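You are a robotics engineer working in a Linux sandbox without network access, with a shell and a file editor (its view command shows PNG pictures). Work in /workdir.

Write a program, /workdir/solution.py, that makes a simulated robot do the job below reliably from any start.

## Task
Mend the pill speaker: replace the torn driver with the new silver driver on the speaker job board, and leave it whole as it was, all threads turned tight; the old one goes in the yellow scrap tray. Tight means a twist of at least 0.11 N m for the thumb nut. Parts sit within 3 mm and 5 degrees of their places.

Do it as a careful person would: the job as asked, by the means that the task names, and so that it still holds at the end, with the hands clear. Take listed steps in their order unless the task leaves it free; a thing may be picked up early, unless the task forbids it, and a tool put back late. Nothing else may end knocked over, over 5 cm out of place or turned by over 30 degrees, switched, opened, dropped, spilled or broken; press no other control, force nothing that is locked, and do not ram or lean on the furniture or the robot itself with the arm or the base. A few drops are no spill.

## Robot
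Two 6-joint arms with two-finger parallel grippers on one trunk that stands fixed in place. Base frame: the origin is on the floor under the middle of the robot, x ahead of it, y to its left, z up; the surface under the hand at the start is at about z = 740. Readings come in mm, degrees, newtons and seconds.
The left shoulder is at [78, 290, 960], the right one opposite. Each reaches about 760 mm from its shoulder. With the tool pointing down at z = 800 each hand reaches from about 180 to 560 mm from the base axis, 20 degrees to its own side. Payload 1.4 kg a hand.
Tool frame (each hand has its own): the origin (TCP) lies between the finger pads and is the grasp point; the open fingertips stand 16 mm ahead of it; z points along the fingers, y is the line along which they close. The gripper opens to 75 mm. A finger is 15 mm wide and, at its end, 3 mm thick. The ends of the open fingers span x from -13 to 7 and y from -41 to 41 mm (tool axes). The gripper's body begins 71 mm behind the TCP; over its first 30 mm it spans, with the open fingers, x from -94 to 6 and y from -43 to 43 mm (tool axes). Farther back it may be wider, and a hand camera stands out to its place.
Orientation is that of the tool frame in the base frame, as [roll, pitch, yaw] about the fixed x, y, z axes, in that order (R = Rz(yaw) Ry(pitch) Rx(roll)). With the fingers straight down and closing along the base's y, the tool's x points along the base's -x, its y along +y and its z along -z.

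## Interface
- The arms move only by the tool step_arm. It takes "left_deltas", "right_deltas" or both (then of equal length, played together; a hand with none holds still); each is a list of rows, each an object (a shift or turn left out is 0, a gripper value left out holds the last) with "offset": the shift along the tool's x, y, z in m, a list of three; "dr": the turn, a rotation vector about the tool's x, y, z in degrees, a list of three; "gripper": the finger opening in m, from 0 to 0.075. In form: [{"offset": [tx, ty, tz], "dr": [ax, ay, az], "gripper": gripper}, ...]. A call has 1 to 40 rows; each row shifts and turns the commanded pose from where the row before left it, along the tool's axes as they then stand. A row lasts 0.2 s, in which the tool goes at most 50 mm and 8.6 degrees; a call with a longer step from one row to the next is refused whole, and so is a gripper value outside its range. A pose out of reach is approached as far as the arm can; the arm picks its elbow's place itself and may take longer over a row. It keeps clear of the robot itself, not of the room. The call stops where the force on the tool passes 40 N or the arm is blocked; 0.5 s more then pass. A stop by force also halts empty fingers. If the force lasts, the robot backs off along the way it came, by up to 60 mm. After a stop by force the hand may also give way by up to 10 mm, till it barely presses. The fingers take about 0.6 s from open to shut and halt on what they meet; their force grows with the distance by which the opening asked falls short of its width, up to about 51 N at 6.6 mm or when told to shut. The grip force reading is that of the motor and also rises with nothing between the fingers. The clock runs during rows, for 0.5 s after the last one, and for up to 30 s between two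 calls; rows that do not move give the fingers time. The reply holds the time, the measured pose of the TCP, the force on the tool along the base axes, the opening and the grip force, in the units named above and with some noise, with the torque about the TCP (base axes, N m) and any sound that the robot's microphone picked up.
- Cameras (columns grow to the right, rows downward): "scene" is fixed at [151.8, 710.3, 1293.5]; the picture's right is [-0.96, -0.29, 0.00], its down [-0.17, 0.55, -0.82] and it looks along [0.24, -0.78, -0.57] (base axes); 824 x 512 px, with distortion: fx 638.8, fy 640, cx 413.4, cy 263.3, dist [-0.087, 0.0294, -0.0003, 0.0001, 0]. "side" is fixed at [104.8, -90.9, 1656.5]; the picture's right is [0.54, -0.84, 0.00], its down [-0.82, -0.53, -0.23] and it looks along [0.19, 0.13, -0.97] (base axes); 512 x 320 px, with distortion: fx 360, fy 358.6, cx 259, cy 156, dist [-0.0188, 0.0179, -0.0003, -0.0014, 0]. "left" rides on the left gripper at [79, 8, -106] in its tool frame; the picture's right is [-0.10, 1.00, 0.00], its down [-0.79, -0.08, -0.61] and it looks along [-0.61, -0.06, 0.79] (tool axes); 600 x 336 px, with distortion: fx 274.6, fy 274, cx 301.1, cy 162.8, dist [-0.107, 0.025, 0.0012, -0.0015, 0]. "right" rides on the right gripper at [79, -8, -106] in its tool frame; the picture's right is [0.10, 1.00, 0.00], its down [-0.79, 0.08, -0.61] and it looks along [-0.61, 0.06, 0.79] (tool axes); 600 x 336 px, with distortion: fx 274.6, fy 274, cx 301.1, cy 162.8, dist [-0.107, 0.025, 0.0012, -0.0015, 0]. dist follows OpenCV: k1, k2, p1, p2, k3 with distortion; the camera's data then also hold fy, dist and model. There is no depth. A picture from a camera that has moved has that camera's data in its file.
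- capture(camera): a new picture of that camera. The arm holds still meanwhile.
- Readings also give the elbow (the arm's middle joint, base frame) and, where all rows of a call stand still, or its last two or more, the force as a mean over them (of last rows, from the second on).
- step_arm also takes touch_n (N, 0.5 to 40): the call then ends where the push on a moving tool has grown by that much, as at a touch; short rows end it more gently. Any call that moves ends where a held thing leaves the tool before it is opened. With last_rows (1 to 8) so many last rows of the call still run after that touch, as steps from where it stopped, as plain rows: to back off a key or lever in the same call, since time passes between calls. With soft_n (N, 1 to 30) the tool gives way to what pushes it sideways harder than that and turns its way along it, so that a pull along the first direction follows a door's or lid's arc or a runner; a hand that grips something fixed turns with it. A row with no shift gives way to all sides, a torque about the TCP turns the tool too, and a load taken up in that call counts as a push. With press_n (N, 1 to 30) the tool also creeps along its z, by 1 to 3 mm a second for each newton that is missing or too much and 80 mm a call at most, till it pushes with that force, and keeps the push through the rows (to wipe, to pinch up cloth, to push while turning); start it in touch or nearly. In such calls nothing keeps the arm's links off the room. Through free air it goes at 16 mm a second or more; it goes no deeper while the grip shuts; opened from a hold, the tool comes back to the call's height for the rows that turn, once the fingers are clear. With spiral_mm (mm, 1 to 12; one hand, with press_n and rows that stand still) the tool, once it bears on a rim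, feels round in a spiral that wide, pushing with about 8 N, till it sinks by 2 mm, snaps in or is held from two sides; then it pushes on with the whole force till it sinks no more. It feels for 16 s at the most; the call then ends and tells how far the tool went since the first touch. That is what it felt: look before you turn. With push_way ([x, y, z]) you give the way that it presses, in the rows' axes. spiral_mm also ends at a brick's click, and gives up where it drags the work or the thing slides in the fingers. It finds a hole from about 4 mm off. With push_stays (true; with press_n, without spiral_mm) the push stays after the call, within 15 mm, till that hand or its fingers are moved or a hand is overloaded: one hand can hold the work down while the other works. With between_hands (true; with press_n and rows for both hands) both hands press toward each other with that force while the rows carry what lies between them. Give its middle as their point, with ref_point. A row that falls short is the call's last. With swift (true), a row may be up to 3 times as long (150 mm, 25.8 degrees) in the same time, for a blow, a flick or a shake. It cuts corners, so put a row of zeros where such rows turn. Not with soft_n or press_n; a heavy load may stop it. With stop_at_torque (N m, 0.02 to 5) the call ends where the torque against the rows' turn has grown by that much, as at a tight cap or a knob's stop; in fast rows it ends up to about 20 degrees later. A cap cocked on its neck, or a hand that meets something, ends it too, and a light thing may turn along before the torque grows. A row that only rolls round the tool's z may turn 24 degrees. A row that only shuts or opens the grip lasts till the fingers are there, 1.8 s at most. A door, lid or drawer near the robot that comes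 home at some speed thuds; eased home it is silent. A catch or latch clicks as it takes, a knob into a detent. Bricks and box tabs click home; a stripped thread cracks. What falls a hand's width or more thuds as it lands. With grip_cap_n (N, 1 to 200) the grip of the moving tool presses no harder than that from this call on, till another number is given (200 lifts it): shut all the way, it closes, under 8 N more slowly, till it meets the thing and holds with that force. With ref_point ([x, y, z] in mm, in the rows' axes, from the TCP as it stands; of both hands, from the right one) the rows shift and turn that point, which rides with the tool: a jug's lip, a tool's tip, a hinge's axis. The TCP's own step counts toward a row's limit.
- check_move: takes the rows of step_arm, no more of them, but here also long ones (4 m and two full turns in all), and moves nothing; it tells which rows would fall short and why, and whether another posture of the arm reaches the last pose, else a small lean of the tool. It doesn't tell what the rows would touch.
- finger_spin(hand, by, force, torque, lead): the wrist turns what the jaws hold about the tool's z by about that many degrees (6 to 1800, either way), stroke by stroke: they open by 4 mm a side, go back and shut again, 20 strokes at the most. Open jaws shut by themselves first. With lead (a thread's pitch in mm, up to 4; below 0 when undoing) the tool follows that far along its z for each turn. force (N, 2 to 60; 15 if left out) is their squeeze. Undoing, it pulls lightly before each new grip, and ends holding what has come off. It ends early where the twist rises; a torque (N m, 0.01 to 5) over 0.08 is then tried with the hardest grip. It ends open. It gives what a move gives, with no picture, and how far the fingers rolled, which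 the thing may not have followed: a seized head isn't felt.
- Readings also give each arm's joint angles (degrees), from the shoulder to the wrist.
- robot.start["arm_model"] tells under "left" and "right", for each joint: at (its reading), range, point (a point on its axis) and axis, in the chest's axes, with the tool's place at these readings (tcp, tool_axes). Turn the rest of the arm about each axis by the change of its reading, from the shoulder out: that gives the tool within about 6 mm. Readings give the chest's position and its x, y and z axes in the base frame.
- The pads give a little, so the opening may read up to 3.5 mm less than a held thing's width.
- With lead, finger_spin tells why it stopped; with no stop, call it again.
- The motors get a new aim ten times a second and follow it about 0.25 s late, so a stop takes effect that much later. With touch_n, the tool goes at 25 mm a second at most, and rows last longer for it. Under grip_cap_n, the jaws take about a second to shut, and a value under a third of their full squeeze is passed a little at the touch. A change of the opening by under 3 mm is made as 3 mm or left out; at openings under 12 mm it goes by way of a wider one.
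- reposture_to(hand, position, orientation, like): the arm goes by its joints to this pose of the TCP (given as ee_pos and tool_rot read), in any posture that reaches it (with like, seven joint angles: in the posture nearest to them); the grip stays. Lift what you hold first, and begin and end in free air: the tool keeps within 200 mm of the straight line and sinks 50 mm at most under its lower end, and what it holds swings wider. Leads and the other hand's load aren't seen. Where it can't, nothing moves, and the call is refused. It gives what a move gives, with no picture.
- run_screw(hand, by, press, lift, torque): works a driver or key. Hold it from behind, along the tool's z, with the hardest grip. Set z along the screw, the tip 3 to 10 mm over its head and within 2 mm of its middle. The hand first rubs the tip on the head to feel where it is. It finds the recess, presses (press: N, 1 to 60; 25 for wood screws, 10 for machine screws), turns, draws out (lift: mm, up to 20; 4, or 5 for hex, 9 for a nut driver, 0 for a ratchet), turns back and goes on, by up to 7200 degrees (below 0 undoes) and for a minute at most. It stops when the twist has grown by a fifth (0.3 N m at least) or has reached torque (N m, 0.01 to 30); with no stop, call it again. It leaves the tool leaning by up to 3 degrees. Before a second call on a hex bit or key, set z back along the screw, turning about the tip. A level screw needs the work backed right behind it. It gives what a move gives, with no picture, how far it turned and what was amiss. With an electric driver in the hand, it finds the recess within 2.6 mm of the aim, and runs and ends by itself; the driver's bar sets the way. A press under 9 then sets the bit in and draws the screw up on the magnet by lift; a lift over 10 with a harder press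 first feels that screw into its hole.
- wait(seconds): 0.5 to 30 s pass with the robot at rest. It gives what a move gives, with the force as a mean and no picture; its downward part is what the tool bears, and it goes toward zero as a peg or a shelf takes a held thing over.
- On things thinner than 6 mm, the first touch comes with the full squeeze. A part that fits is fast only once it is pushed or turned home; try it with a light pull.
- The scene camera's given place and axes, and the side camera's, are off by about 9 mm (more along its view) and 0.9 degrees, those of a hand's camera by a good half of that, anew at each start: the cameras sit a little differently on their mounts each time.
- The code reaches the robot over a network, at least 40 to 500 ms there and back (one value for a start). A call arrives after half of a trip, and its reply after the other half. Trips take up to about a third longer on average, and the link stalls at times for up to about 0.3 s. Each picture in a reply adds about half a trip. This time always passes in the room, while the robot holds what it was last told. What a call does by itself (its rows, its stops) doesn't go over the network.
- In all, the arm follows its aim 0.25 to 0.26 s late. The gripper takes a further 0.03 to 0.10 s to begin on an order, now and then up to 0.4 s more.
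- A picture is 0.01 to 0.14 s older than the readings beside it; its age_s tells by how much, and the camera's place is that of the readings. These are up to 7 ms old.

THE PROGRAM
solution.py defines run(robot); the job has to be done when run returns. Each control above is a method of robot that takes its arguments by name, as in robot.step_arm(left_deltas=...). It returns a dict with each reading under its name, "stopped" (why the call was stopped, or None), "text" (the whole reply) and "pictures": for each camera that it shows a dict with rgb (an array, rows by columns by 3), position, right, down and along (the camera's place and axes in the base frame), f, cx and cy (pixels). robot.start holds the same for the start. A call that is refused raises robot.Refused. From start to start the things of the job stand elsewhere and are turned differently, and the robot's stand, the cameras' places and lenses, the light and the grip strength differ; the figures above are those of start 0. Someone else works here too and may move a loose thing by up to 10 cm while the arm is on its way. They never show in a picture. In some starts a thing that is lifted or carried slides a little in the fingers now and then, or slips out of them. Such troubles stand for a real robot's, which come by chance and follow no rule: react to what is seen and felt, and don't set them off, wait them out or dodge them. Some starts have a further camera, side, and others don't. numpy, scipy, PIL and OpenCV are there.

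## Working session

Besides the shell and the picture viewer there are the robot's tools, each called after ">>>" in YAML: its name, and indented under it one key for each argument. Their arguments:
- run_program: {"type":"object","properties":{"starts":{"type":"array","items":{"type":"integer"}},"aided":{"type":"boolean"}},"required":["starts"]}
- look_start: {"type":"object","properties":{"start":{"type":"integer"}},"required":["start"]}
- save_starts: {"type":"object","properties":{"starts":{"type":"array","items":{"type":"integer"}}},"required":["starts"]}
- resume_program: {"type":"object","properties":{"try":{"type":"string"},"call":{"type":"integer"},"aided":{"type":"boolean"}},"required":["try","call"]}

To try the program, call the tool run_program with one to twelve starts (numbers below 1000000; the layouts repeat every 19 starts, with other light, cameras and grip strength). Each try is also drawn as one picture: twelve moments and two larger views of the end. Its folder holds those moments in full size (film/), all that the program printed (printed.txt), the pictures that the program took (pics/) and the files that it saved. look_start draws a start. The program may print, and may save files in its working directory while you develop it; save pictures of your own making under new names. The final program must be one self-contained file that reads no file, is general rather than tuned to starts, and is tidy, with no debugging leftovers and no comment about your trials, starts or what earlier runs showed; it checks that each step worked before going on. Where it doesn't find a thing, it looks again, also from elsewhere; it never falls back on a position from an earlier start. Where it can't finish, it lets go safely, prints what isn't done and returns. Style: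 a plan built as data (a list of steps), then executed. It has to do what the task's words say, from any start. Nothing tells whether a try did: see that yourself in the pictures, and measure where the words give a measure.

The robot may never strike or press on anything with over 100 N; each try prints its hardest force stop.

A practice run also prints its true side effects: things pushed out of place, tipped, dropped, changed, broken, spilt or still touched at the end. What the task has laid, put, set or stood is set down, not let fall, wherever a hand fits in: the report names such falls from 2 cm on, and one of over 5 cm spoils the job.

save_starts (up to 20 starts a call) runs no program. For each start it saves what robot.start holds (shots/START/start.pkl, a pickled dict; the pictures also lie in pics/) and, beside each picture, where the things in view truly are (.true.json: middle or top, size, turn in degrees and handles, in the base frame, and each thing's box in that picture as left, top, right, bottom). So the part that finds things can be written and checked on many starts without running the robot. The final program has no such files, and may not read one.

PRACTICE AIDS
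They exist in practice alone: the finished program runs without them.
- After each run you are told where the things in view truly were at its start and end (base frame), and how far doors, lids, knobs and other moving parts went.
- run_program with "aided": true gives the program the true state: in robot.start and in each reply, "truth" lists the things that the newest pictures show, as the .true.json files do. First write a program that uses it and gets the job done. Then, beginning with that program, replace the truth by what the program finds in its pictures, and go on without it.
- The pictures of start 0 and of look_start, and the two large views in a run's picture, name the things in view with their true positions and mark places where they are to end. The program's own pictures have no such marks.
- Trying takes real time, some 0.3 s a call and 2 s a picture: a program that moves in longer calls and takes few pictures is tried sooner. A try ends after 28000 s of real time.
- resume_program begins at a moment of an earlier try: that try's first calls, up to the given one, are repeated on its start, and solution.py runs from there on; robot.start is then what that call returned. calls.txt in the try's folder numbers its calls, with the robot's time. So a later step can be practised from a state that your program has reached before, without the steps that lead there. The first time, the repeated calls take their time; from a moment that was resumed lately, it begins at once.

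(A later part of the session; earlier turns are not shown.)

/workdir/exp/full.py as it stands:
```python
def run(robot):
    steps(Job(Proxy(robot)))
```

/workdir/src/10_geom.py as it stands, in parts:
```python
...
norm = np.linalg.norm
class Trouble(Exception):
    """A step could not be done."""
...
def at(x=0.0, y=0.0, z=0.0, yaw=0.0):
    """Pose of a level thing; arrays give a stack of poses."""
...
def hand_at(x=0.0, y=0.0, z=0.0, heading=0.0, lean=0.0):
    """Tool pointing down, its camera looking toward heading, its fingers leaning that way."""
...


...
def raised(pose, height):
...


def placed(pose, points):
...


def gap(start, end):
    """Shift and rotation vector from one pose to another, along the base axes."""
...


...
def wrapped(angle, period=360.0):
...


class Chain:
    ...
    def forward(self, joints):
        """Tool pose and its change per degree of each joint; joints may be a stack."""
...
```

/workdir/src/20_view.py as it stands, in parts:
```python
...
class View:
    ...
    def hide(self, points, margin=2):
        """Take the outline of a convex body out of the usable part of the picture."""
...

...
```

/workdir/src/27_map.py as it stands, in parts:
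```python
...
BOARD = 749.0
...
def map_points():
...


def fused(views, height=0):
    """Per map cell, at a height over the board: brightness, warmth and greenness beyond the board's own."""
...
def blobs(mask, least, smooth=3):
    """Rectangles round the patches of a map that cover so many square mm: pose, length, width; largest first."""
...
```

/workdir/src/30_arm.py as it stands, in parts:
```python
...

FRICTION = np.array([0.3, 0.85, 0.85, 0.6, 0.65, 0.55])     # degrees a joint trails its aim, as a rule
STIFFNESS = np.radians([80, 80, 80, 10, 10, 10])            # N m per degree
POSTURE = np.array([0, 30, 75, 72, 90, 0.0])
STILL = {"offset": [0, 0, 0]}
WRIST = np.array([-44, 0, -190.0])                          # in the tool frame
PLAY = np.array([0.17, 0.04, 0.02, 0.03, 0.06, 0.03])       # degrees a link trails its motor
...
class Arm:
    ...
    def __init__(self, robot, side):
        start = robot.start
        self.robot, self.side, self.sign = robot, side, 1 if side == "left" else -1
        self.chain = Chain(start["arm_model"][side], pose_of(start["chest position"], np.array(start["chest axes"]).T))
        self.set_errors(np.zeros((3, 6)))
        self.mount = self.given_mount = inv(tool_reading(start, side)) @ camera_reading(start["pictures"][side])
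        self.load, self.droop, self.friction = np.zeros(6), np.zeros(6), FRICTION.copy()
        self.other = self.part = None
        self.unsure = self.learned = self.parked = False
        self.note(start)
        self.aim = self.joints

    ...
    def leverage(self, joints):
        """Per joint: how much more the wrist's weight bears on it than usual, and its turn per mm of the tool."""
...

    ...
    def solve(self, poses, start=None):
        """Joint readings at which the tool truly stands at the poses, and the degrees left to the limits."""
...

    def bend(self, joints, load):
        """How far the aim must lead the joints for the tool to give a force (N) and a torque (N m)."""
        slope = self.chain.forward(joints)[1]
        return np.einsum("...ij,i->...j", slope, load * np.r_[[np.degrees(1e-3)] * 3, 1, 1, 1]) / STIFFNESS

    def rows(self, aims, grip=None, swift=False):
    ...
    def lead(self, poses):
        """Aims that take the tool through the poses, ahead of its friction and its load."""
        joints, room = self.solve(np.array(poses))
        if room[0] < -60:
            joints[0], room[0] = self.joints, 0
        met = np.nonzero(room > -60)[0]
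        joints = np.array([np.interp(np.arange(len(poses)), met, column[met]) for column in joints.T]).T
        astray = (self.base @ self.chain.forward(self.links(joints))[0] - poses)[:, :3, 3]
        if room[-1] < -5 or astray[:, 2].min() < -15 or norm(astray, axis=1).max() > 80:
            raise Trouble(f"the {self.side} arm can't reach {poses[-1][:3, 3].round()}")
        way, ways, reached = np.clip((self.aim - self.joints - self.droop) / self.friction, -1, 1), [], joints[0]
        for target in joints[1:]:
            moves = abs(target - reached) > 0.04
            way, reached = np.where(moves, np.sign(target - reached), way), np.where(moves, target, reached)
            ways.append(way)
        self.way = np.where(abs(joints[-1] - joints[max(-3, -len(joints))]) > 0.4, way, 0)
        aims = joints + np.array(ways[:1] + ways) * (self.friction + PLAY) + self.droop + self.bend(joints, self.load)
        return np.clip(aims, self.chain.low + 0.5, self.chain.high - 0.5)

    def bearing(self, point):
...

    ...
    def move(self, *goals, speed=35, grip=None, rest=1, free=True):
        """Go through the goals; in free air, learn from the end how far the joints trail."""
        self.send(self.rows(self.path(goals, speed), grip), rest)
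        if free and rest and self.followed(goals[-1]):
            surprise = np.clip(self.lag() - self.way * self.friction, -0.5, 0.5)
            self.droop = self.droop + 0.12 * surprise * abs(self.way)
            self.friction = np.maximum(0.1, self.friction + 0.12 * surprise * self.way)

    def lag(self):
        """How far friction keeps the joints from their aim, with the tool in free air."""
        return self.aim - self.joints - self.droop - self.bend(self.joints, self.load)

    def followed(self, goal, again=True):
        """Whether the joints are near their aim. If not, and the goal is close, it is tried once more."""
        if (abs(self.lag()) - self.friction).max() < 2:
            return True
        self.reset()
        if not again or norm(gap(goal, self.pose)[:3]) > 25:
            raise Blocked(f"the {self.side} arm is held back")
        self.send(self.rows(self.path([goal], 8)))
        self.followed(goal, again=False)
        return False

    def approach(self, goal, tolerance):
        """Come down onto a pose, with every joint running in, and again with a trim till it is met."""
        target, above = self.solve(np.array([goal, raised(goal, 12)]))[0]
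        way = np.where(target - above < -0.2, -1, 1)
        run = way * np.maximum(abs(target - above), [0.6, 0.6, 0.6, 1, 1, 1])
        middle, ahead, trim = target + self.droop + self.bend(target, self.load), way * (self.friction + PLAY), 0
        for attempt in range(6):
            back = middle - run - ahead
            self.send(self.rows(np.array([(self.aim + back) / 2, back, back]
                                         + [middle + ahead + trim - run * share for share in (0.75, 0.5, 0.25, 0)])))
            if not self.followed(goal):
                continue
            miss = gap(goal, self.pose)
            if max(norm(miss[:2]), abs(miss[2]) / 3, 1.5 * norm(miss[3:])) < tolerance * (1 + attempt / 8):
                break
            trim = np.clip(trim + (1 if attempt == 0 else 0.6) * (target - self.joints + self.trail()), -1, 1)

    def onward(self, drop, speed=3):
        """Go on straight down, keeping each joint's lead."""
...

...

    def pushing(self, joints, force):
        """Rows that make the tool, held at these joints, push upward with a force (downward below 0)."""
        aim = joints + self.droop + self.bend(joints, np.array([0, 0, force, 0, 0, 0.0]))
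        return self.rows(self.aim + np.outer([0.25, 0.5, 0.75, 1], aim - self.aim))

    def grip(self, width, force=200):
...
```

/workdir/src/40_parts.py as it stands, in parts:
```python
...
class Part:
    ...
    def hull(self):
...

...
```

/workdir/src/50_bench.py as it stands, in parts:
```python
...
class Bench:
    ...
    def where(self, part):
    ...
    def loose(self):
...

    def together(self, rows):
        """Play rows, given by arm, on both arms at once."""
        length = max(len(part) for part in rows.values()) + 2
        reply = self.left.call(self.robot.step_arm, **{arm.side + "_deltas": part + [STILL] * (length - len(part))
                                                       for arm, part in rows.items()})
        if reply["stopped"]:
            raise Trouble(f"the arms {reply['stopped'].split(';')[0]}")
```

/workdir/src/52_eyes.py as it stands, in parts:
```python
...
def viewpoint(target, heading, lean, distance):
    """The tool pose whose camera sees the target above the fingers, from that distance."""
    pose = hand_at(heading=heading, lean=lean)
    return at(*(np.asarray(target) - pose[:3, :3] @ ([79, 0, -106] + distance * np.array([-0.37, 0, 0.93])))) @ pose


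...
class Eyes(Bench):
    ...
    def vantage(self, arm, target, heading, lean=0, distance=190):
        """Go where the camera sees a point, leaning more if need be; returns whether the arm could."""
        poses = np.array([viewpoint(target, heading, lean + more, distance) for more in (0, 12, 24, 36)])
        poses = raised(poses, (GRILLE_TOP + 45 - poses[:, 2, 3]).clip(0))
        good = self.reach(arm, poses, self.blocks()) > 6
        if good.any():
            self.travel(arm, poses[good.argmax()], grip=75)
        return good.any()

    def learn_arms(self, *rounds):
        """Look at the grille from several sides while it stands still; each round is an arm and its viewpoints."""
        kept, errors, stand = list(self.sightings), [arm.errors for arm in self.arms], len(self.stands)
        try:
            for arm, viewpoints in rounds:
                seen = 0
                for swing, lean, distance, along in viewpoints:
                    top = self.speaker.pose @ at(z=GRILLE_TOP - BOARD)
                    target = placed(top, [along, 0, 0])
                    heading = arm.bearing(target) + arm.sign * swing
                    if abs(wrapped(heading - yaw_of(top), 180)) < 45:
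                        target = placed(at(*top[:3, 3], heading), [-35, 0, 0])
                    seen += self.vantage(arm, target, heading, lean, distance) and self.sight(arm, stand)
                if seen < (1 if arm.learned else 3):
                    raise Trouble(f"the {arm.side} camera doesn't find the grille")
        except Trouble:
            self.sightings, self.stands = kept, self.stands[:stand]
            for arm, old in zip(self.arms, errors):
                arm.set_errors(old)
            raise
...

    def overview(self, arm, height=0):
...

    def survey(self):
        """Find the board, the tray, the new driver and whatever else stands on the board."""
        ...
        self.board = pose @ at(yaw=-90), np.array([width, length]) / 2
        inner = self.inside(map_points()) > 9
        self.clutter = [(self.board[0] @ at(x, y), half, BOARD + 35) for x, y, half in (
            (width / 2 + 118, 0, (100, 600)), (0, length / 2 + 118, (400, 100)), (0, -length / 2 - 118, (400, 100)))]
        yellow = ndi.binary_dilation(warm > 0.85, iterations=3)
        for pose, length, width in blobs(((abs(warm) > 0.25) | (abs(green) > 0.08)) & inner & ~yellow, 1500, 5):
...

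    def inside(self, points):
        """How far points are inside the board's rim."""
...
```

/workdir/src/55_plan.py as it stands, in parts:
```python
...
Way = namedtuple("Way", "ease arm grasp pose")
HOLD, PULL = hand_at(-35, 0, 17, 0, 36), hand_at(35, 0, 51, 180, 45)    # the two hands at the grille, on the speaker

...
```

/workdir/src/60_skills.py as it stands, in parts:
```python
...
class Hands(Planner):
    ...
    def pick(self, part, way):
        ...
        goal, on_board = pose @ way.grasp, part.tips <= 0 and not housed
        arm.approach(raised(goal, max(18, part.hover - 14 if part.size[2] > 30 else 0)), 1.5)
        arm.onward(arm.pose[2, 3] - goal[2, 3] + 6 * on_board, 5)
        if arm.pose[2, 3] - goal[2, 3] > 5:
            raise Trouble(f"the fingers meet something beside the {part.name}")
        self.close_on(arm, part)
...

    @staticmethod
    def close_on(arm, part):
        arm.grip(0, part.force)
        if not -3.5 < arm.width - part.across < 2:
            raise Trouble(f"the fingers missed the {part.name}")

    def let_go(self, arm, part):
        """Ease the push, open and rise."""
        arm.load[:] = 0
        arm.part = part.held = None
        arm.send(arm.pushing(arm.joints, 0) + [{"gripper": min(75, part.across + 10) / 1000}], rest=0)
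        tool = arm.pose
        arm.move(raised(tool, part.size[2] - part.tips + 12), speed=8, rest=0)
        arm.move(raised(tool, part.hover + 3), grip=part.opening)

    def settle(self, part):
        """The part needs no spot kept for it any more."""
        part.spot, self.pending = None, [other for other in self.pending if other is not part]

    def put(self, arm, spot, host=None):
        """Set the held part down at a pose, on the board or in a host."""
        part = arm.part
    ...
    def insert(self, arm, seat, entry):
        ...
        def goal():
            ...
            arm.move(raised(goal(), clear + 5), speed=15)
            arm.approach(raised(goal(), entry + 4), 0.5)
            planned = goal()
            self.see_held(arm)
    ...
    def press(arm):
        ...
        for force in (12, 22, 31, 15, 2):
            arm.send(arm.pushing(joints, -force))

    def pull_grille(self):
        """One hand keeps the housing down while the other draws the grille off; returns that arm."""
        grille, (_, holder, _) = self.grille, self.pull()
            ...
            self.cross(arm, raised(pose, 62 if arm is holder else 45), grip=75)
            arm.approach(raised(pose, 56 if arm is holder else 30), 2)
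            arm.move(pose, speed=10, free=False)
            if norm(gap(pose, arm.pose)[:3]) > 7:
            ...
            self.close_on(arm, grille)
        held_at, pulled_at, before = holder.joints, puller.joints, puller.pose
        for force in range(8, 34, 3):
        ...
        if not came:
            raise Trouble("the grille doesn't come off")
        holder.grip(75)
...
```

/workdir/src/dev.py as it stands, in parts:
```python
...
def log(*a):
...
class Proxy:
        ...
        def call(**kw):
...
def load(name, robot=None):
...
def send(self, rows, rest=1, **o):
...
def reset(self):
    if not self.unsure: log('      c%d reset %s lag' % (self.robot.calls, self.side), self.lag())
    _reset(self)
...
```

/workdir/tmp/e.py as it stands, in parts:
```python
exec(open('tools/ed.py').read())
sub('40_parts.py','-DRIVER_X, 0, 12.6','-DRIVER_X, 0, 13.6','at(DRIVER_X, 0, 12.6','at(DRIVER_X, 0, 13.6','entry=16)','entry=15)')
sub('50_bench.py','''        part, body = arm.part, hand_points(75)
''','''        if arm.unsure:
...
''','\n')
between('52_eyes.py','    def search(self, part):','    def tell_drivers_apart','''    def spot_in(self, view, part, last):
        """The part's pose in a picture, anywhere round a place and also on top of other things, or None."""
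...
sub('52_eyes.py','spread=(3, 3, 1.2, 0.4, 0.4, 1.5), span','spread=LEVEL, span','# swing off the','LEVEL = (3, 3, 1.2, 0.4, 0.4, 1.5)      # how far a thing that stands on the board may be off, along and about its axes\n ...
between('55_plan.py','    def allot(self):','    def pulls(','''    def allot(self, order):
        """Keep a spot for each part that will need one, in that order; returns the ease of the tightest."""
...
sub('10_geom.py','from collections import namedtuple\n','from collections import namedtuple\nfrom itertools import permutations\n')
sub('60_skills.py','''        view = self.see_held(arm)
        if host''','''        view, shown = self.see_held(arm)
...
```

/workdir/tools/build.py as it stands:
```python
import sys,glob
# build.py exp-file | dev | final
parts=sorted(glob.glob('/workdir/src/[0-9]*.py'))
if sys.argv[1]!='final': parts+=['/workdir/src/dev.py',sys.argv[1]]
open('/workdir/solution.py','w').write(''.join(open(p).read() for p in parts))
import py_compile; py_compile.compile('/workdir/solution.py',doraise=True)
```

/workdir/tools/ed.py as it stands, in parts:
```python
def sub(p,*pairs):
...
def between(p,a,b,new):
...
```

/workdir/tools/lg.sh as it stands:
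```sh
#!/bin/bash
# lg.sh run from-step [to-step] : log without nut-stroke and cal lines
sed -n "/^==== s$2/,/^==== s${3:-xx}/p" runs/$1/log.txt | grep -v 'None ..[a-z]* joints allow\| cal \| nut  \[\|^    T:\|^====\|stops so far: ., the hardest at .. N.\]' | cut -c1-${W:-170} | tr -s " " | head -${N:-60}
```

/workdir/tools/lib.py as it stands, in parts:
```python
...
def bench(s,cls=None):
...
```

```bash
cd /workdir
cat > tools/fr.py <<'EOF'
exec(open('tools/lib.py').read())
np.set_printoptions(precision=2)
for r in sys.argv[1:]:
    M=load('runs/%s/moves.pkl'%r); b=bench(int(r.split('start')[1]))
    for side in ('left','right'):
        a=getattr(b,side)
        m=[x for x in M if x['arm']==side and x['rest'] and x['way'] is not None and not x['stop'] and ('cross' in x['who'] or 'learn_camera' in x['who']) and 'put' not in x['who'] and 'insert' not in x['who']]
        if len(m)<12: continue
        q=np.array([x['q'] for x in m]); lag=np.array([x['aim']-x['q'] for x in m]); way=np.array([x['way'] for x in m])
        st=a.leverage(q)[0]
        out=[]
        for j in (1,2):
            k=way[:,j]!=0
            A=np.c_[way[k,j],way[k,j]*st[k,j],np.ones(k.sum()),st[k,j]]
            c=np.linalg.lstsq(A,lag[k,j],rcond=None)[0]; c0=np.linalg.lstsq(A[:,[0,2]],lag[k,j],rcond=None)[0]
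            out+=['j%d'%(j+1),c,'rms %.2f->%.2f'%(np.std(lag[k,j]-A[:,[0,2]]@c0),np.std(lag[k,j]-A@c)),'st %.1f..%.1f'%(st[k,j].min(),st[k,j].max())]
        print(r,side[0],len(m),*out)
EOF
python tools/fr.py 034_start2 034_start4 038_start1 038_start3 038_start6 038_start7 033_start5 033_start11 033_start0
```

```text
034_start2 l 113 j2 [ 1.35 -0.44 -0.23  0.16] rms 0.44->0.30 st -1.0..2.0 j3 [ 0.8   0.09 -0.27 -0.21] rms 0.47->0.46 st -0.9..0.7
034_start2 r 62 j2 [ 1.27 -0.39 -0.24  0.07] rms 0.51->0.36 st -1.4..2.0 j3 [ 0.89  0.19 -0.09  0.13] rms 0.53->0.52 st -0.9..0.2
034_start4 l 93 j2 [ 1.17 -0.34 -0.26  0.07] rms 0.49->0.42 st -1.2..2.0 j3 [ 0.62 -0.06 -0.16 -0.21] rms 0.63->0.63 st -0.9..0.8
034_start4 r 41 j2 [ 1.15 -0.39 -0.12  0.16] rms 0.47->0.37 st -1.0..2.0 j3 [ 0.8  -0.12 -0.37  0.09] rms 0.56->0.55 st -0.9..0.3
038_start1 l 52 j2 [ 1.17 -0.35 -0.17  0.15] rms 0.51->0.35 st -1.1..2.0 j3 [ 0.71 -0.04 -0.19 -0.26] rms 0.52->0.52 st -0.9..0.2
038_start3 l 42 j2 [ 1.01 -0.2   0.02 -0.07] rms 0.48->0.45 st -1.0..2.0 j3 [ 0.75 -0.18 -0.27 -0.04] rms 0.38->0.38 st -0.9..0.2
038_start6 l 58 j2 [ 1.26 -0.41 -0.26  0.15] rms 0.46->0.26 st -0.8..2.0 j3 [ 0.8  -0.14 -0.02  0.24] rms 0.44->0.43 st -0.9..0.2
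038_start6 r 13 j2 [ 2.41 -1.07 -1.49  0.77] rms 0.47->0.25 st -1.4..2.0 j3 [5.81 5.34 4.84 5.43] rms 0.37->0.37 st -0.9..0.1
038_start7 l 66 j2 [ 1.32 -0.51 -0.26  0.15] rms 0.40->0.26 st -0.5..2.1 j3 [ 0.84  0.07 -0.15 -0.12] rms 0.45->0.45 st -0.9..0.4
038_start7 r 38 j2 [ 1.19 -0.23 -0.37  0.08] rms 0.28->0.23 st -0.5..2.0 j3 [ 0.67 -0.23 -0.04  0.03] rms 0.27->0.26 st -0.9..0.2
033_start5 l 68 j2 [ 1.28 -0.45 -0.23  0.07] rms 0.53->0.43 st -0.8..2.0 j3 [ 0.71  0.06 -0.35 -0.9 ] rms 0.68->0.64 st -0.9..0.8
033_start5 r 28 j2 [ 1.18 -0.41 -0.23  0.15] rms 0.48->0.31 st -1.2..2.0 j3 [ 0.74 -0.36 -0.27  0.23] rms 0.53->0.51 st -0.9..0.3
033_start11 l 85 j2 [ 1.31 -0.42 -0.2   0.1 ] rms 0.36->0.28 st -0.7..2.0 j3 [ 0.81  0.01 -0.08 -0.3 ] rms 0.39->0.38 st -0.9..0.6
033_start11 r 38 j2 [ 1.27 -0.34 -0.23  0.19] rms 0.45->0.36 st -1.2..2.0 j3 [ 0.92 -0.28 -0.31 -0.02] rms 0.32->0.31 st -0.9..0.3
033_start0 l 99 j2 [ 1.34 -0.48 -0.38  0.2 ] rms 0.39->0.27 st -0.4..2.0 j3 [ 0.8  -0.34 -0.17  0.01] rms 0.38->0.37 st -0.9..0.7
033_start0 r 51 j2 [ 1.02 -0.2  -0.03 -0.01] rms 0.37->0.31 st -1.1..2.0 j3 [ 0.61 -0.54 -0.42 -0.19] rms 0.52->0.48 st -0.9..0.3
```

```bash
cd /workdir; cat > tools/fr.py <<'EOF'
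exec(open('tools/lib.py').read())
np.set_printoptions(precision=2)
D=[]
for r in sys.argv[1:]:
    M=load('runs/%s/moves.pkl'%r); b=bench(int(r.split('start')[1]))
    for side in ('left','right'):
        a=getattr(b,side)
        m=[x for x in M if x['arm']==side and x['rest'] and x['way'] is not None and not x['stop'] and 'cross' in x['who'] and x['w']>30 and not any(k in x['who'] for k in ('put','insert','aside'))]
        if len(m)<12: continue
        q=np.array([x['q'] for x in m]); lag=np.array([x['aim']-x['q'] for x in m]); way=np.array([x['way'] for x in m])
        D.append((q,lag,way,a.leverage(q)[0]))
q,lag,way,st=[np.vstack(x) for x in zip(*D)]
for j in range(6):
    k=way[:,j]!=0
    s=st[k,j]; w=way[k,j]
    f=s if j in(1,2) else abs(s)
    A=np.c_[w,w*f,np.ones(k.sum()),s,w*st[k,1]*(j!=1)]
    c=least_squares(lambda c:A@c-lag[k,j],np.zeros(5),loss='soft_l1',f_scale=.2).x; c0=least_squares(lambda c:A[:,[0,2]]@c-lag[k,j],np.zeros(2),loss='soft_l1',f_scale=.2).x
    print('j%d'%(j+1),k.sum(),c,c0,'mad %.2f->%.2f'%(np.median(abs(lag[k,j]-A[:,[0,2]]@c0)),np.median(abs(lag[k,j]-A@c))),'st %.1f..%.1f'%(s.min(),s.max()))
    if j in (1,2):
        for lo in np.arange(-1.5,2.1,.5):
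            z=(s>=lo)&(s<lo+.5)
            if z.sum()>5: print('     %.1f'%lo,*['%+d: %.2f (%d)'%(g,np.median(lag[k,j][z&(w==g)]),(z&(w==g)).sum()) for g in (1,-1) if (z&(w==g)).any()])
EOF
python tools/fr.py 034_start2 034_start4 038_start1 038_start3 038_start6 038_start7 033_start5 033_start11 033_start0 033_start18 034_start1 034_start3
```

```text
j1 828 [ 0.18 -5.02  0.01  0.    0.02] [0.19 0.01] mad 0.15->0.15 st 0.0..0.0
j2 924 [ 1.26 -0.38 -0.23  0.1   0.  ] [ 1.03 -0.13] mad 0.29->0.20 st -1.4..2.1
     -1.5 +1: 1.40 (23) -1: -1.97 (2)
     -1.0 +1: 1.25 (85) -1: -1.74 (37)
     -0.5 +1: 1.17 (79) -1: -1.61 (32)
     0.0 +1: 0.92 (135) -1: -1.37 (60)
     0.5 +1: 0.82 (110) -1: -1.21 (71)
     1.0 +1: 0.64 (24) -1: -0.99 (53)
     1.5 +1: 0.60 (118) -1: -0.57 (92)
j3 917 [ 0.76 -0.21 -0.17 -0.03  0.03] [ 0.76 -0.18] mad 0.27->0.27 st -0.7..0.8
     -0.5 +1: 0.57 (92) -1: -0.95 (148)
     0.0 +1: 0.58 (315) -1: -0.92 (340)
     0.5 +1: 0.28 (18) -1: -1.05 (1)
j4 872 [ 0.51  0.58 -0.04 -0.17 -0.  ] [ 0.58 -0.06] mad 0.21->0.20 st -0.9..0.2
j5 538 [0.62 0.48 0.   0.39 0.04] [ 0.67 -0.01] mad 0.11->0.11 st -0.4..0.3
j6 919 [  0.64 -95.22   0.   -53.83  -0.04] [0.62 0.  ] mad 0.14->0.14 st -0.0..0.0
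```

```bash
cd /workdir; cat > /tmp/e1.py <<'EOF'
exec(open('tools/ed.py').read())
sub('30_arm.py',
'FRICTION = np.array([0.3, 0.85, 0.85, 0.6, 0.65, 0.55])     # degrees a joint trails its aim, as a rule',
'FRICTION = np.array([0.22, 1.25, 0.78, 0.58, 0.65, 0.6])    # degrees a joint trails its aim, as a rule\nDROOP = np.array([0, -0.22, -0.17, 0, 0, 0])                # degrees its aim leads it either way',
'self.load, self.droop, self.friction = np.zeros(6), np.zeros(6), FRICTION.copy()',
'self.load, self.droop, self.friction = np.zeros(3), DROOP, FRICTION',
'''    def bend(self, joints, load):
        """How far the aim must lead the joints for the tool to give a force (N) and a torque (N m)."""
        slope = self.chain.forward(joints)[1]
        return np.einsum("...ij,i->...j", slope, load * np.r_[[np.degrees(1e-3)] * 3, 1, 1, 1]) / STIFFNESS
''',
'''    def balance(self, joints, force):
        """The aim at which the tool, at these joints, gives a force (N), and how far friction lets the aim be off it."""
        strain = self.leverage(joints)[0] * [0, 1, 0, 0, 0, 0]
        bend = np.degrees(np.divide(force, 1000) @ self.chain.forward(joints)[1][..., :3, :]) / STIFFNESS
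        return joints + self.droop + 0.09 * strain + bend, np.maximum(0.1, self.friction - 0.37 * strain)
''',
'''        way, ways, reached = np.clip((self.aim - self.joints - self.droop) / self.friction, -1, 1), [], joints[0]
''',
'''        middle, friction = self.balance(self.joints, np.zeros(3))
        way, ways, reached = np.clip((self.aim - middle) / friction, -1, 1), [], joints[0]
''',
'''        aims = joints + np.array(ways[:1] + ways) * (self.friction + PLAY) + self.droop + self.bend(joints, self.load)
        return np.clip(aims, self.chain.low + 0.5, self.chain.high - 0.5)
''',
'''        middle, friction = self.balance(joints, self.load)
        return np.clip(middle + np.array(ways[:1] + ways) * (friction + PLAY), self.chain.low + 0.5, self.chain.high - 0.5)
''',
'''            surprise = np.clip(self.lag() - self.way * self.friction, -0.5, 0.5)
            self.droop = self.droop + 0.12 * surprise * abs(self.way)
            self.friction = np.maximum(0.1, self.friction + 0.12 * surprise * self.way)

    def lag(self):
        """How far friction keeps the joints from their aim, with the tool in free air."""
        return self.aim - self.joints - self.droop - self.bend(self.joints, self.load)
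''',
'''            middle, friction = self.balance(self.joints, self.load)
            surprise = 0.1 * np.clip(self.aim - middle - self.way * friction, -0.5, 0.5)
            self.droop, self.friction = self.droop + surprise * abs(self.way), self.friction + surprise * self.way
''',
'''        if (abs(self.lag()) - self.friction).max() < 2:
''',
'''        middle, friction = self.balance(self.joints, self.load)
        if (abs(self.aim - middle) - friction).max() < 2:
''',
'''    def approach(self, goal, tolerance):
        """Come down onto a pose, with every joint running in, and again with a trim till it is met."""
        target, above = self.solve(np.array([goal, raised(goal, 12)]))[0]
        way = np.where(target - above < -0.2, -1, 1)
        run = way * np.maximum(abs(target - above), [0.6, 0.6, 0.6, 1, 1, 1])
        middle, ahead, trim = target + self.droop + self.bend(target, self.load), way * (self.friction + PLAY), 0
''',
'''    def approach(self, goal, tolerance, drop):
        """Come onto a pose with every joint running as it will for a drop from there, and trim till the pose is met."""
        target, below = self.solve(np.array([goal, raised(goal, -drop)]))[0]
        way = np.where(below - target < -0.2, -1, 1)
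        run = way * np.maximum(abs(below - target) * 12 / drop, [0.6, 0.6, 0.6, 1, 1, 1])
        middle, friction = self.balance(target, self.load)
        ahead, trim = way * (friction + PLAY), 0
''',
'''    def pushing(self, joints, force):
        """Rows that make the tool, held at these joints, push upward with a force (downward below 0)."""
        aim = joints + self.droop + self.bend(joints, np.array([0, 0, force, 0, 0, 0.0]))
        return self.rows(self.aim + np.outer([0.25, 0.5, 0.75, 1], aim - self.aim))
''',
'''    def pushing(self, joints, force):
        """Rows that make the tool, held at these joints, push with a force."""
        return self.rows(self.aim + np.outer([0.25, 0.5, 0.75, 1], self.balance(joints, force)[0] - self.aim))
''',
'STILL = {"offset": [0, 0, 0]}', 'STILL, UP = {"offset": [0, 0, 0]}, np.array([0, 0, 1.0])')
sub('50_bench.py',
'''    def together(self, rows):
        """Play rows, given by arm, on both arms at once."""
        length = max(len(part) for part in rows.values()) + 2
        reply = self.left.call(self.robot.step_arm, **{arm.side + "_deltas": part + [STILL] * (length - len(part))
                                                       for arm, part in rows.items()})
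        if reply["stopped"]:
            raise Trouble(f"the arms {reply['stopped'].split(';')[0]}")
''',
'''    @staticmethod
    def pushes(joints, forces):
        """The arguments of step_arm for both hands to push with forces, at joints; both are given by arm."""
        rows = {arm.side + "_deltas": arm.pushing(joints[arm], force) for arm, force in forces.items()}
        length = max(map(len, rows.values())) + 2
        return {name: part + [STILL] * (length - len(part)) for name, part in rows.items()}

    def push_both(self, joints, forces):
        """Push with both hands at once; returns whether a pop was heard."""
        reply = self.left.call(self.robot.step_arm, **self.pushes(joints, forces))
        if reply["stopped"]:
            raise Trouble(f"the arms {reply['stopped'].split(';')[0]}")
        return "heard: pop" in reply["text"]

    def keep_clear(self, joints, forces):
        """Whether the arms' aims would keep clear of each other in such a push."""
        aims = self.left.aim, self.right.aim
        text = self.robot.check_move(**self.pushes(joints, forces))["text"]
        self.left.aim, self.right.aim = aims
        return "other arm" not in text
''')
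sub('55_plan.py', 'HOLD, PULL = hand_at(-35, 0, 17, 0, 36), hand_at(35, 0, 51, 180, 45)', 'HOLD, PULL = hand_at(-28, 0, 17, 0, 36), hand_at(42, 0, 51, 180, 45)')
sub('60_skills.py',
'''        arm.approach(raised(goal, max(18, part.hover - 14 if part.size[2] > 30 else 0)), 1.5)
        arm.onward(arm.pose[2, 3] - goal[2, 3] + 6 * on_board, 5)
        if arm.pose[2, 3] - goal[2, 3] > 5:
''',
'''        drop = part.hover - 14 if part.size[2] > 30 else 18
        arm.approach(raised(goal, drop), 1.5, drop)
        arm.onward(arm.pose[2, 3] - goal[2, 3] + 6 * on_board, 5)
        if norm(gap(goal, arm.pose)[:3]) > 3.5:
            arm.move(raised(goal, -4 * on_board), speed=3, free=False)
        if arm.pose[2, 3] - goal[2, 3] > 5:
''',
'arm.pushing(arm.joints, 0) + [', 'arm.pushing(arm.joints, 0 * UP) + [',
'''            arm.approach(raised(goal(), entry + 4), 0.5)
            planned''', '''            arm.approach(raised(goal(), entry + 4), 0.5, entry + 4)
            planned''',
'''                arm.approach(raised(goal(), entry + 4), 0.5)
''', '''                arm.approach(raised(goal(), entry + 4), 0.5, entry + 4)
''',
'arm.send(arm.pushing(joints, -force))', 'arm.send(arm.pushing(joints, -force * UP))',
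'''    def pull_grille(self):
''', '''    def draw_apart(self, holder, puller, along):
        """Push down with one hand and draw up with the other, harder and harder; returns whether the grille came."""
        joints, low = {arm: arm.joints for arm in self.arms}, puller.pose[2, 3]

        def forces(pull, outward):
            return {holder: -min(pull + 8, 33) * UP - pull * outward * along, puller: pull * (UP + outward * along)}

        outward = next((share for share in (0.05, 0.17, 0.29) if self.keep_clear(joints, forces(32, share - 0.05))), 0.4)
        for pull in range(8, 33, 3):
            came = self.push_both(joints, forces(pull, outward)) or pull < 15 and puller.pose[2, 3] > low + 6
            if came:
                break
        self.push_both({**joints, puller: puller.joints}, {holder: 0 * UP, puller: 3 * came * UP})
        return came

    def pull_grille(self):
''',
'''            arm.approach(raised(pose, 56 if arm is holder else 30), 2)
''', '''            arm.approach(raised(pose, 56 if arm is holder else 30), 2, 30)
''')
between('60_skills.py', '        held_at, pulled_at, before =', '            raise Trouble("the grille doesn\'t come off")', '''        before = puller.pose
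        if not self.draw_apart(holder, puller, frame[:3, 0]):
''')
sub('52_eyes.py',
'''    pose = hand_at(heading=heading, lean=lean)
    return at(*(np.asarray(target) - pose[:3, :3] @ ([79, 0, -106] + distance * np.array([-0.37, 0, 0.93])))) @ pose
''',
'''    pose, angle = hand_at(heading=heading, lean=lean), np.radians(np.clip(46 - lean, 13, 22))
    sight = [79, 0, -106] + distance * np.array([-np.sin(angle), 0, np.cos(angle)])
    return at(*(np.asarray(target) - pose[:3, :3] @ sight)) @ pose
''',
'''        """Go where the camera sees a point, leaning more if need be; returns whether the arm could."""
        poses = np.array([viewpoint(target, heading, lean + more, distance) for more in (0, 12, 24, 36)])
''',
'''        """Go where the camera sees a point, leaning more and turning less if need be; returns whether the arm could."""
        swing = wrapped(heading - arm.bearing(target))
        poses = np.array([viewpoint(target, heading - less * swing, more, distance)
                          for less in (0, 0.4, 0.7) for more in range(lean, 43, 8)])
''',
'if seen < (1 if arm.learned else 3):', 'if seen < (1 if arm.learned else 2):')
between('52_eyes.py', '    def survey(self):', '        inner = self.inside(map_points()) > 9', '''    def find_board(self, views):
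        bright, warm, green = np.moveaxis(fused(views), -1, 0)
        known = self.board is not None and self.inside(map_points()) > 15
        found = blobs((abs(warm) < 0.2) & (abs(green) < 0.06) & (bright < 0.6) | known, 50000, 5)
        if not found or not (600 < found[0][1] < 700 and 230 < found[0][2] < 360):
            raise Trouble("the job board isn't to be found")
        pose, length, width = found[0]
        self.board = pose @ at(yaw=-90), np.array([width, length]) / 2
        self.clutter = [(self.board[0] @ at(x, y), half, BOARD + 35) for x, y, half in (
            (width / 2 + 118, 0, (100, 600)), (0, length / 2 + 118, (400, 100)), (0, -length / 2 - 118, (400, 100)))]

    def survey(self):
        """Find the board, the tray, the new driver and whatever else stands on the board."""
        views = [view for arm in self.arms if arm.learned for view in self.overview(arm)]
        self.find_board(views)
        new = self.parts["new driver"]
        for part in self.loose():
            if part.seen:
                for view in views:
                    view.hide(placed(part.pose, part.hull()), 3)
        _, warm, green = np.moveaxis(fused(views), -1, 0)
''')
sub('52_eyes.py', '''        self.clutter = [(self.board[0] @ at(x, y), half, BOARD + 35) for x, y, half in (
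            (width / 2 + 118, 0, (100, 600)), (0, length / 2 + 118, (400, 100)), (0, -length / 2 - 118, (400, 100)))]
        yellow''', '        yellow')
sub('dev.py', "log('      c%d reset %s lag' % (self.robot.calls, self.side), self.lag())", "log('      c%d reset %s lag' % (self.robot.calls, self.side), self.aim - self.balance(self.joints, self.load)[0])")
EOF
cat tools/ed.py; python /tmp/e1.py; grep -n "bend\|\.lag()\|together\|load\[" src/*.py | head -40; sed -n '/def draw_apart/,/def press_home/p' src/60_skills.py; sed -n '/def find_board/,/def inside/p' src/52_eyes.py
```

```text
def sub(p,*pairs):
    p='/workdir/src/'+p; s=open(p).read()
    for a,b in zip(pairs[::2],pairs[1::2]):
        assert s.count(a)==1,(p,a,s.count(a)); s=s.replace(a,b)
    open(p,'w').write(s)
def between(p,a,b,new):
    p='/workdir/src/'+p; s=open(p).read(); assert s.count(a)==1,(a,s.count(a)); i=s.index(a); j=s.index(b,i) if b else len(s); open(p,'w').write(s[:i]+new+s[j:])
src/30_arm.py:103:        bend = np.degrees(np.divide(force, 1000) @ self.chain.forward(joints)[1][..., :3, :]) / STIFFNESS
src/30_arm.py:104:        return joints + self.droop + 0.09 * strain + bend, np.maximum(0.1, self.friction - 0.37 * strain)
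src/60_skills.py:39:        arm.load[2] = part.weight
src/60_skills.py:50:        arm.load[:] = 0
src/60_skills.py:72:        arm.load[2] = -1.5
src/60_skills.py:119:        arm.load[2] = arm.part.weight - 3
src/60_skills.py:155:            arm.load[2] = part.weight
src/60_skills.py:164:        arm.load[2] = part.weight - 5
src/60_skills.py:222:        puller.load[2] = grille.weight
src/60_skills.py:332:        arm.load[2], arm.part = -2, None
src/60_skills.py:336:        arm.load[2] = 0
src/70_job.py:88:            arm.load[:] = 0
src/70_job.py:95:                    arm.load[2] = part.weight
    def draw_apart(self, holder, puller, along):
        """Push down with one hand and draw up with the other, harder and harder; returns whether the grille came."""
        joints, low = {arm: arm.joints for arm in self.arms}, puller.pose[2, 3]

        def forces(pull, outward):
            return {holder: -min(pull + 8, 33) * UP - pull * outward * along, puller: pull * (UP + outward * along)}

        outward = next((share for share in (0.05, 0.17, 0.29) if self.keep_clear(joints, forces(32, share - 0.05))), 0.4)
        for pull in range(8, 33, 3):
            came = self.push_both(joints, forces(pull, outward)) or pull < 15 and puller.pose[2, 3] > low + 6
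            if came:
                break
        self.push_both({**joints, puller: puller.joints}, {holder: 0 * UP, puller: 3 * came * UP})
        return came

    def pull_grille(self):
        """One hand keeps the housing down while the other draws the grille off; returns that arm."""
        grille, (_, holder, _) = self.grille, self.pull()
        puller = holder.other
        self.visit(self.worker, self.speaker)
        frame = levelled(self.pull()[2], BOARD)
        self.park(puller)
        for arm, pose in ((holder, frame @ HOLD), (puller, frame @ PULL)):
            self.cross(arm, raised(pose, 62 if arm is holder else 45), grip=75)
            arm.approach(raised(pose, 56 if arm is holder else 30), 2, 30)
            arm.move(pose, speed=10, free=False)
            if norm(gap(pose, arm.pose)[:3]) > 7:
                raise Trouble("the fingers meet something beside the speaker")
        for arm in (holder, puller):
            self.close_on(arm, grille)
        before = puller.pose
        if not self.draw_apart(holder, puller, frame[:3, 0]):
            raise Trouble("the grille doesn't come off")
        holder.grip(75)
        holder.move(frame @ at(-45, 0, 30) @ HOLD, frame @ at(-90, 0, 110) @ HOLD, speed=15, free=False)
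        self.park(holder)
        puller.load[2] = grille.weight
        lifted = raised(frame @ PULL, 50)
        puller.move(lifted, speed=8, free=False)
        if puller.pose[2, 3] < lifted[2, 3] - 13:
            puller.move(before, speed=6, free=False)
            raise Trouble("the housing comes up with the grille")
        grille.held, grille.seated, puller.part = inv(before) @ self.where(grille), False, grille
        return puller

    def press_home(self):
    def find_board(self, views):
        bright, warm, green = np.moveaxis(fused(views), -1, 0)
        known = self.board is not None and self.inside(map_points()) > 15
        found = blobs((abs(warm) < 0.2) & (abs(green) < 0.06) & (bright < 0.6) | known, 50000, 5)
        if not found or not (600 < found[0][1] < 700 and 230 < found[0][2] < 360):
            raise Trouble("the job board isn't to be found")
        pose, length, width = found[0]
        self.board = pose @ at(yaw=-90), np.array([width, length]) / 2
        self.clutter = [(self.board[0] @ at(x, y), half, BOARD + 35) for x, y, half in (
            (width / 2 + 118, 0, (100, 600)), (0, length / 2 + 118, (400, 100)), (0, -length / 2 - 118, (400, 100)))]

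    def survey(self):
        """Find the board, the tray, the new driver and whatever else stands on the board."""
        views = [view for arm in self.arms if arm.learned for view in self.overview(arm)]
        self.find_board(views)
        new = self.parts["new driver"]
        for part in self.loose():
            if part.seen:
                for view in views:
                    view.hide(placed(part.pose, part.hull()), 3)
        _, warm, green = np.moveaxis(fused(views), -1, 0)
        inner = self.inside(map_points()) > 9
        yellow = ndi.binary_dilation(warm > 0.85, iterations=3)
        for pose, length, width in blobs(((abs(warm) > 0.25) | (abs(green) > 0.08)) & inner & ~yellow, 1500, 5):
            self.clutter.append((pose, (length / 2, width / 2), BOARD + 18))
        self.locate(views, self.tray, blobs((warm > 0.85) & inner, 3000))
        if not new.seen:
            maps = [fused([view for view in views if view.arm == arm.side], 22) for arm in self.arms if arm.learned]
            self.locate(views, new, [blob for colours in maps for blob in blobs(dark_patches(colours) & inner, 350)[:6]
                                     if blob[1] < 80])

    def inside(self, points):
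```

```bash
cd /workdir; python - <<'EOF'
exec(open('tools/ed.py').read())
sub('60_skills.py','or pull < 15 and puller.pose[2, 3] > low + 6','or puller.pose[2, 3] > low + 3.5 + 0.3 * pull')
EOF
python tools/t31.py 2>&1 | head -3; python tools/build.py exp/full.py
```

```text
1 641 0/34>0/34 ->- ->-24/39 -30/38>-30/38 ->- ->- ->- ->- ->-
6 638 0/34>0/34 ->-15/36 ->-24/39 -30/38>-30/38 ->- ->- ->- ->- ->-
12 618 0/34>0/34 ->-30/36 ->-24/39 -30/38>-30/38 ->- ->- ->16/34 ->- ->-
```

>>> run_program:
  starts: [1,3,6,7]
  aided: true

```text
start 1: the program ran to its end; ended at 139 s after 84 calls; force stops 0; side effects: none; picture: runs/042_start1/film.png
truly, at the start (base frame, mm): pill speaker housing middle [526.0, 89.0, 776.0], turned -63.0 degrees; silver driver middle [494.0, 327.0, 762.0], turned -148.0 degrees; pill speaker grille middle [526.0, 89.0, 790.0], turned -63.0 degrees; yellow scrap tray top [521.0, -138.0, 753.0], turned 90.0 degrees; parts rest middle [368.0, 98.0, 756.0], turned -90.0 degrees; solder reel middle [331.0, -290.0, 754.0], turned -85.0 degrees; speaker job board middle [463.0, 98.0, 744.0], turned -90.0 degrees; scrap tray middle [521.0, -138.0, 759.0], turned -90.0 degrees; solder reel middle [331.0, -376.0, 754.0], turned -94.0 degrees; flux tin middle [331.0, -460.0, 755.0], turned -90.0 degrees; wooden caddy middle [571.0, -380.0, 762.0], turned -90.0 degrees
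truly, at the end (base frame, mm): pill speaker housing middle [526.0, 89.0, 776.0], turned -63.0 degrees; silver driver middle [494.0, 327.0, 762.0], turned -148.0 degrees; pill speaker grille middle [526.0, 89.0, 790.0], turned -63.0 degrees; yellow scrap tray top [521.0, -138.0, 753.0], turned 90.0 degrees; solder reel middle [331.0, -290.0, 754.0], turned -85.0 degrees; solder reel middle [331.0, -376.0, 754.0], turned -94.0 degrees; parts rest middle [368.0, 98.0, 756.0], turned -90.0 degrees; flux tin middle [331.0, -460.0, 755.0], turned -90.0 degrees; speaker job board middle [463.0, 98.0, 744.0], turned -90.0 degrees; scrap tray middle [521.0, -138.0, 759.0], turned -90.0 degrees; wooden caddy middle [571.0, -380.0, 762.0], turned -90.0 degrees
    trouble: the job board isn't to be found
    trouble: the job board isn't to be found
    trouble: the job board isn't to be found
FAILED at 2 find the board, the tray and the new driver call 84

start 3: the program ran to its end; ended at 931 s after 448 calls; force stops 0; side effects: none; picture: runs/042_start3/film.png
truly, at the start (base frame, mm): pill speaker housing middle [501.0, 98.0, 776.0], turned -69.0 degrees; silver driver middle [461.0, 424.0, 762.0], turned -14.0 degrees; pill speaker grille middle [501.0, 98.0, 790.0], turned -69.0 degrees; yellow scrap tray top [509.0, -87.0, 753.0], turned 89.0 degrees; parts rest middle [358.0, 151.0, 756.0], turned -91.0 degrees; speaker job board middle [453.0, 149.0, 744.0], turned -91.0 degrees; solder reel middle [331.0, -240.0, 754.0], turned -85.0 degrees; scrap tray middle [509.0, -87.0, 759.0], turned -91.0 degrees; solder reel middle [331.0, -326.0, 754.0], turned -94.0 degrees; flux tin middle [331.0, -410.0, 755.0], turned -90.0 degrees
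truly, at the end (base frame, mm): pill speaker housing middle [454.0, 193.0, 776.0], turned -90.0 degrees; silver driver middle [461.0, 424.0, 762.0], turned -14.0 degrees; silver driver middle [454.0, 145.0, 775.0], turned -90.0 degrees; driver gasket middle [569.0, 310.0, 751.0], turned -91.0 degrees; clamp plate middle [348.0, 344.0, 755.0], turned -91.0 degrees; thumb nut middle [426.0, 356.0, 754.0], turned 27.0 degrees; thumb nut middle [541.0, 138.0, 754.0], turned 47.0 degrees; pill speaker grille middle [407.0, -23.0, 768.0], turned -135.0 degrees; torn driver middle [379.0, 21.0, 766.0], turned -80.0 degrees; yellow scrap tray top [509.0, -87.0, 753.0], turned 89.0 degrees; parts rest middle [358.0, 151.0, 756.0], turned -91.0 degrees; speaker job board middle [453.0, 149.0, 744.0], turned -91.0 degrees; scrap tray middle [509.0, -87.0, 759.0], turned -91.0 degrees; solder reel middle [331.0, -240.0, 754.0], turned -85.0 degrees; solder reel middle [331.0, -326.0, 754.0], turned -94.0 degrees; wooden caddy middle [571.0, -330.0, 762.0], turned -90.0 degrees
    trouble: the right arm stopped in row 8 (right hand): the held thing left the tool
    trouble: the fingers missed the torn driver
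    trouble: the torn driver isn't where it was
FAILED at 10 put the torn driver into the scrap tray call 448

start 6: the program ran to its end; ended at 361 s after 149 calls; force stops 0; side effects: pill grille is still touched; picture: runs/042_start6/film.png
truly, at the start (base frame, mm): pill speaker housing middle [521.0, 153.0, 776.0], turned -102.0 degrees; silver driver middle [417.0, 238.0, 762.0], turned -165.0 degrees; pill speaker grille middle [521.0, 153.0, 790.0], turned -102.0 degrees; yellow scrap tray top [521.0, -95.0, 753.0], turned 90.0 degrees; parts rest middle [366.0, 140.0, 756.0], turned -90.0 degrees; speaker job board middle [461.0, 140.0, 744.0], turned -90.0 degrees; solder reel middle [331.0, -240.0, 754.0], turned -85.0 degrees; scrap tray middle [521.0, -95.0, 759.0], turned -90.0 degrees; solder reel middle [331.0, -326.0, 754.0], turned -94.0 degrees
truly, at the end (base frame, mm): pill speaker housing middle [483.0, 184.0, 776.0], turned -106.0 degrees; silver driver middle [416.0, 238.0, 762.0], turned -166.0 degrees; driver gasket middle [484.0, 184.0, 787.0], turned -106.0 degrees; clamp plate middle [484.0, 184.0, 796.0], turned -106.0 degrees; pill speaker grille middle [486.0, 187.0, 802.0], turned -106.0 degrees; yellow scrap tray top [521.0, -95.0, 753.0], turned 90.0 degrees; speaker job board middle [461.0, 140.0, 744.0], turned -90.0 degrees; parts rest middle [366.0, 140.0, 756.0], turned -90.0 degrees; scrap tray middle [521.0, -95.0, 759.0], turned -90.0 degrees; speaker leaflet middle [776.0, 129.0, 873.0], turned -91.0 degrees; blue cloth middle [747.0, 484.0, 762.0], its own corners [[766.0, 422.0, 741.0], [686.0, 391.0, 758.0], [718.0, 547.0, 741.0], [888.0, 439.0, 760.0]], 19% lying open; solder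 reel middle [331.0, -240.0, 754.0], turned -85.0 degrees
    trouble: the left arm can't reach [515. 297. 876.]
    trouble: it found no way there; nothing moved
    trouble: it found no way there; nothing moved
FAILED at 4 pull the grille off call 149

start 7: the program ran to its end; ended at 430 s after 223 calls; force stops 0; side effects: none; picture: runs/042_start7/film.png
truly, at the start (base frame, mm): pill speaker housing middle [375.0, 89.0, 776.0], turned -95.0 degrees; silver driver middle [279.0, 300.0, 762.0], turned -154.0 degrees; pill speaker grille middle [375.0, 89.0, 790.0], turned -95.0 degrees; yellow scrap tray top [298.0, -128.0, 753.0], turned 173.0 degrees; scrap tray middle [298.0, -128.0, 759.0], turned -7.0 degrees; parts rest middle [217.0, 50.0, 756.0], turned -90.0 degrees; speaker job board middle [312.0, 50.0, 744.0], turned -90.0 degrees; solder reel middle [181.0, -340.0, 754.0], turned -85.0 degrees; speaker leaflet middle [611.0, 50.0, 873.0], turned -85.0 degrees; blue cloth middle [597.0, 384.0, 762.0], its own corners [[616.0, 322.0, 741.0], [536.0, 291.0, 758.0], [568.0, 447.0, 741.0], [738.0, 339.0, 760.0]], 19% lying open; solder reel middle [181.0, -426.0, 754.0], turned -94.0 degrees
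truly, at the end (base frame, mm): pill speaker housing middle [331.0, 36.0, 776.0], turned -120.0 degrees; silver driver middle [279.0, 300.0, 762.0], turned -154.0 degrees; pill speaker grille middle [331.0, 36.0, 790.0], turned -120.0 degrees; yellow scrap tray top [305.0, -91.0, 791.0], turned 173.0 degrees; scrap tray middle [305.0, -85.0, 793.0], turned -7.0 degrees; speaker job board middle [312.0, 50.0, 744.0], turned -90.0 degrees; parts rest middle [217.0, 50.0, 756.0], turned -90.0 degrees; speaker leaflet middle [611.0, 50.0, 873.0], turned -85.0 degrees; solder reel middle [181.0, -340.0, 754.0], turned -85.0 degrees; blue cloth middle [597.0, 384.0, 762.0], its own corners [[616.0, 322.0, 741.0], [536.0, 291.0, 758.0], [568.0, 447.0, 741.0], [738.0, 339.0, 760.0]], 19% lying open
    trouble: the housing comes up with the grille
    trouble: the tray isn't to be found
    trouble: the tray isn't to be found
FAILED at 4 pull the grille off call 223
```

```bash
cd /workdir; N=40 W=190 tools/lg.sh 042_start7 3; python tools/s1.py 042_start1 49-58
```

```text
[50, 52, 54, 56, 58]
[(array([457.82, 102.44]), np.float64(89.157470703125), 654.6354370117188, 328.15606689453125), (array([214.5,  31. ]), np.float64(90.0), 885.0, 72.0)]
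```

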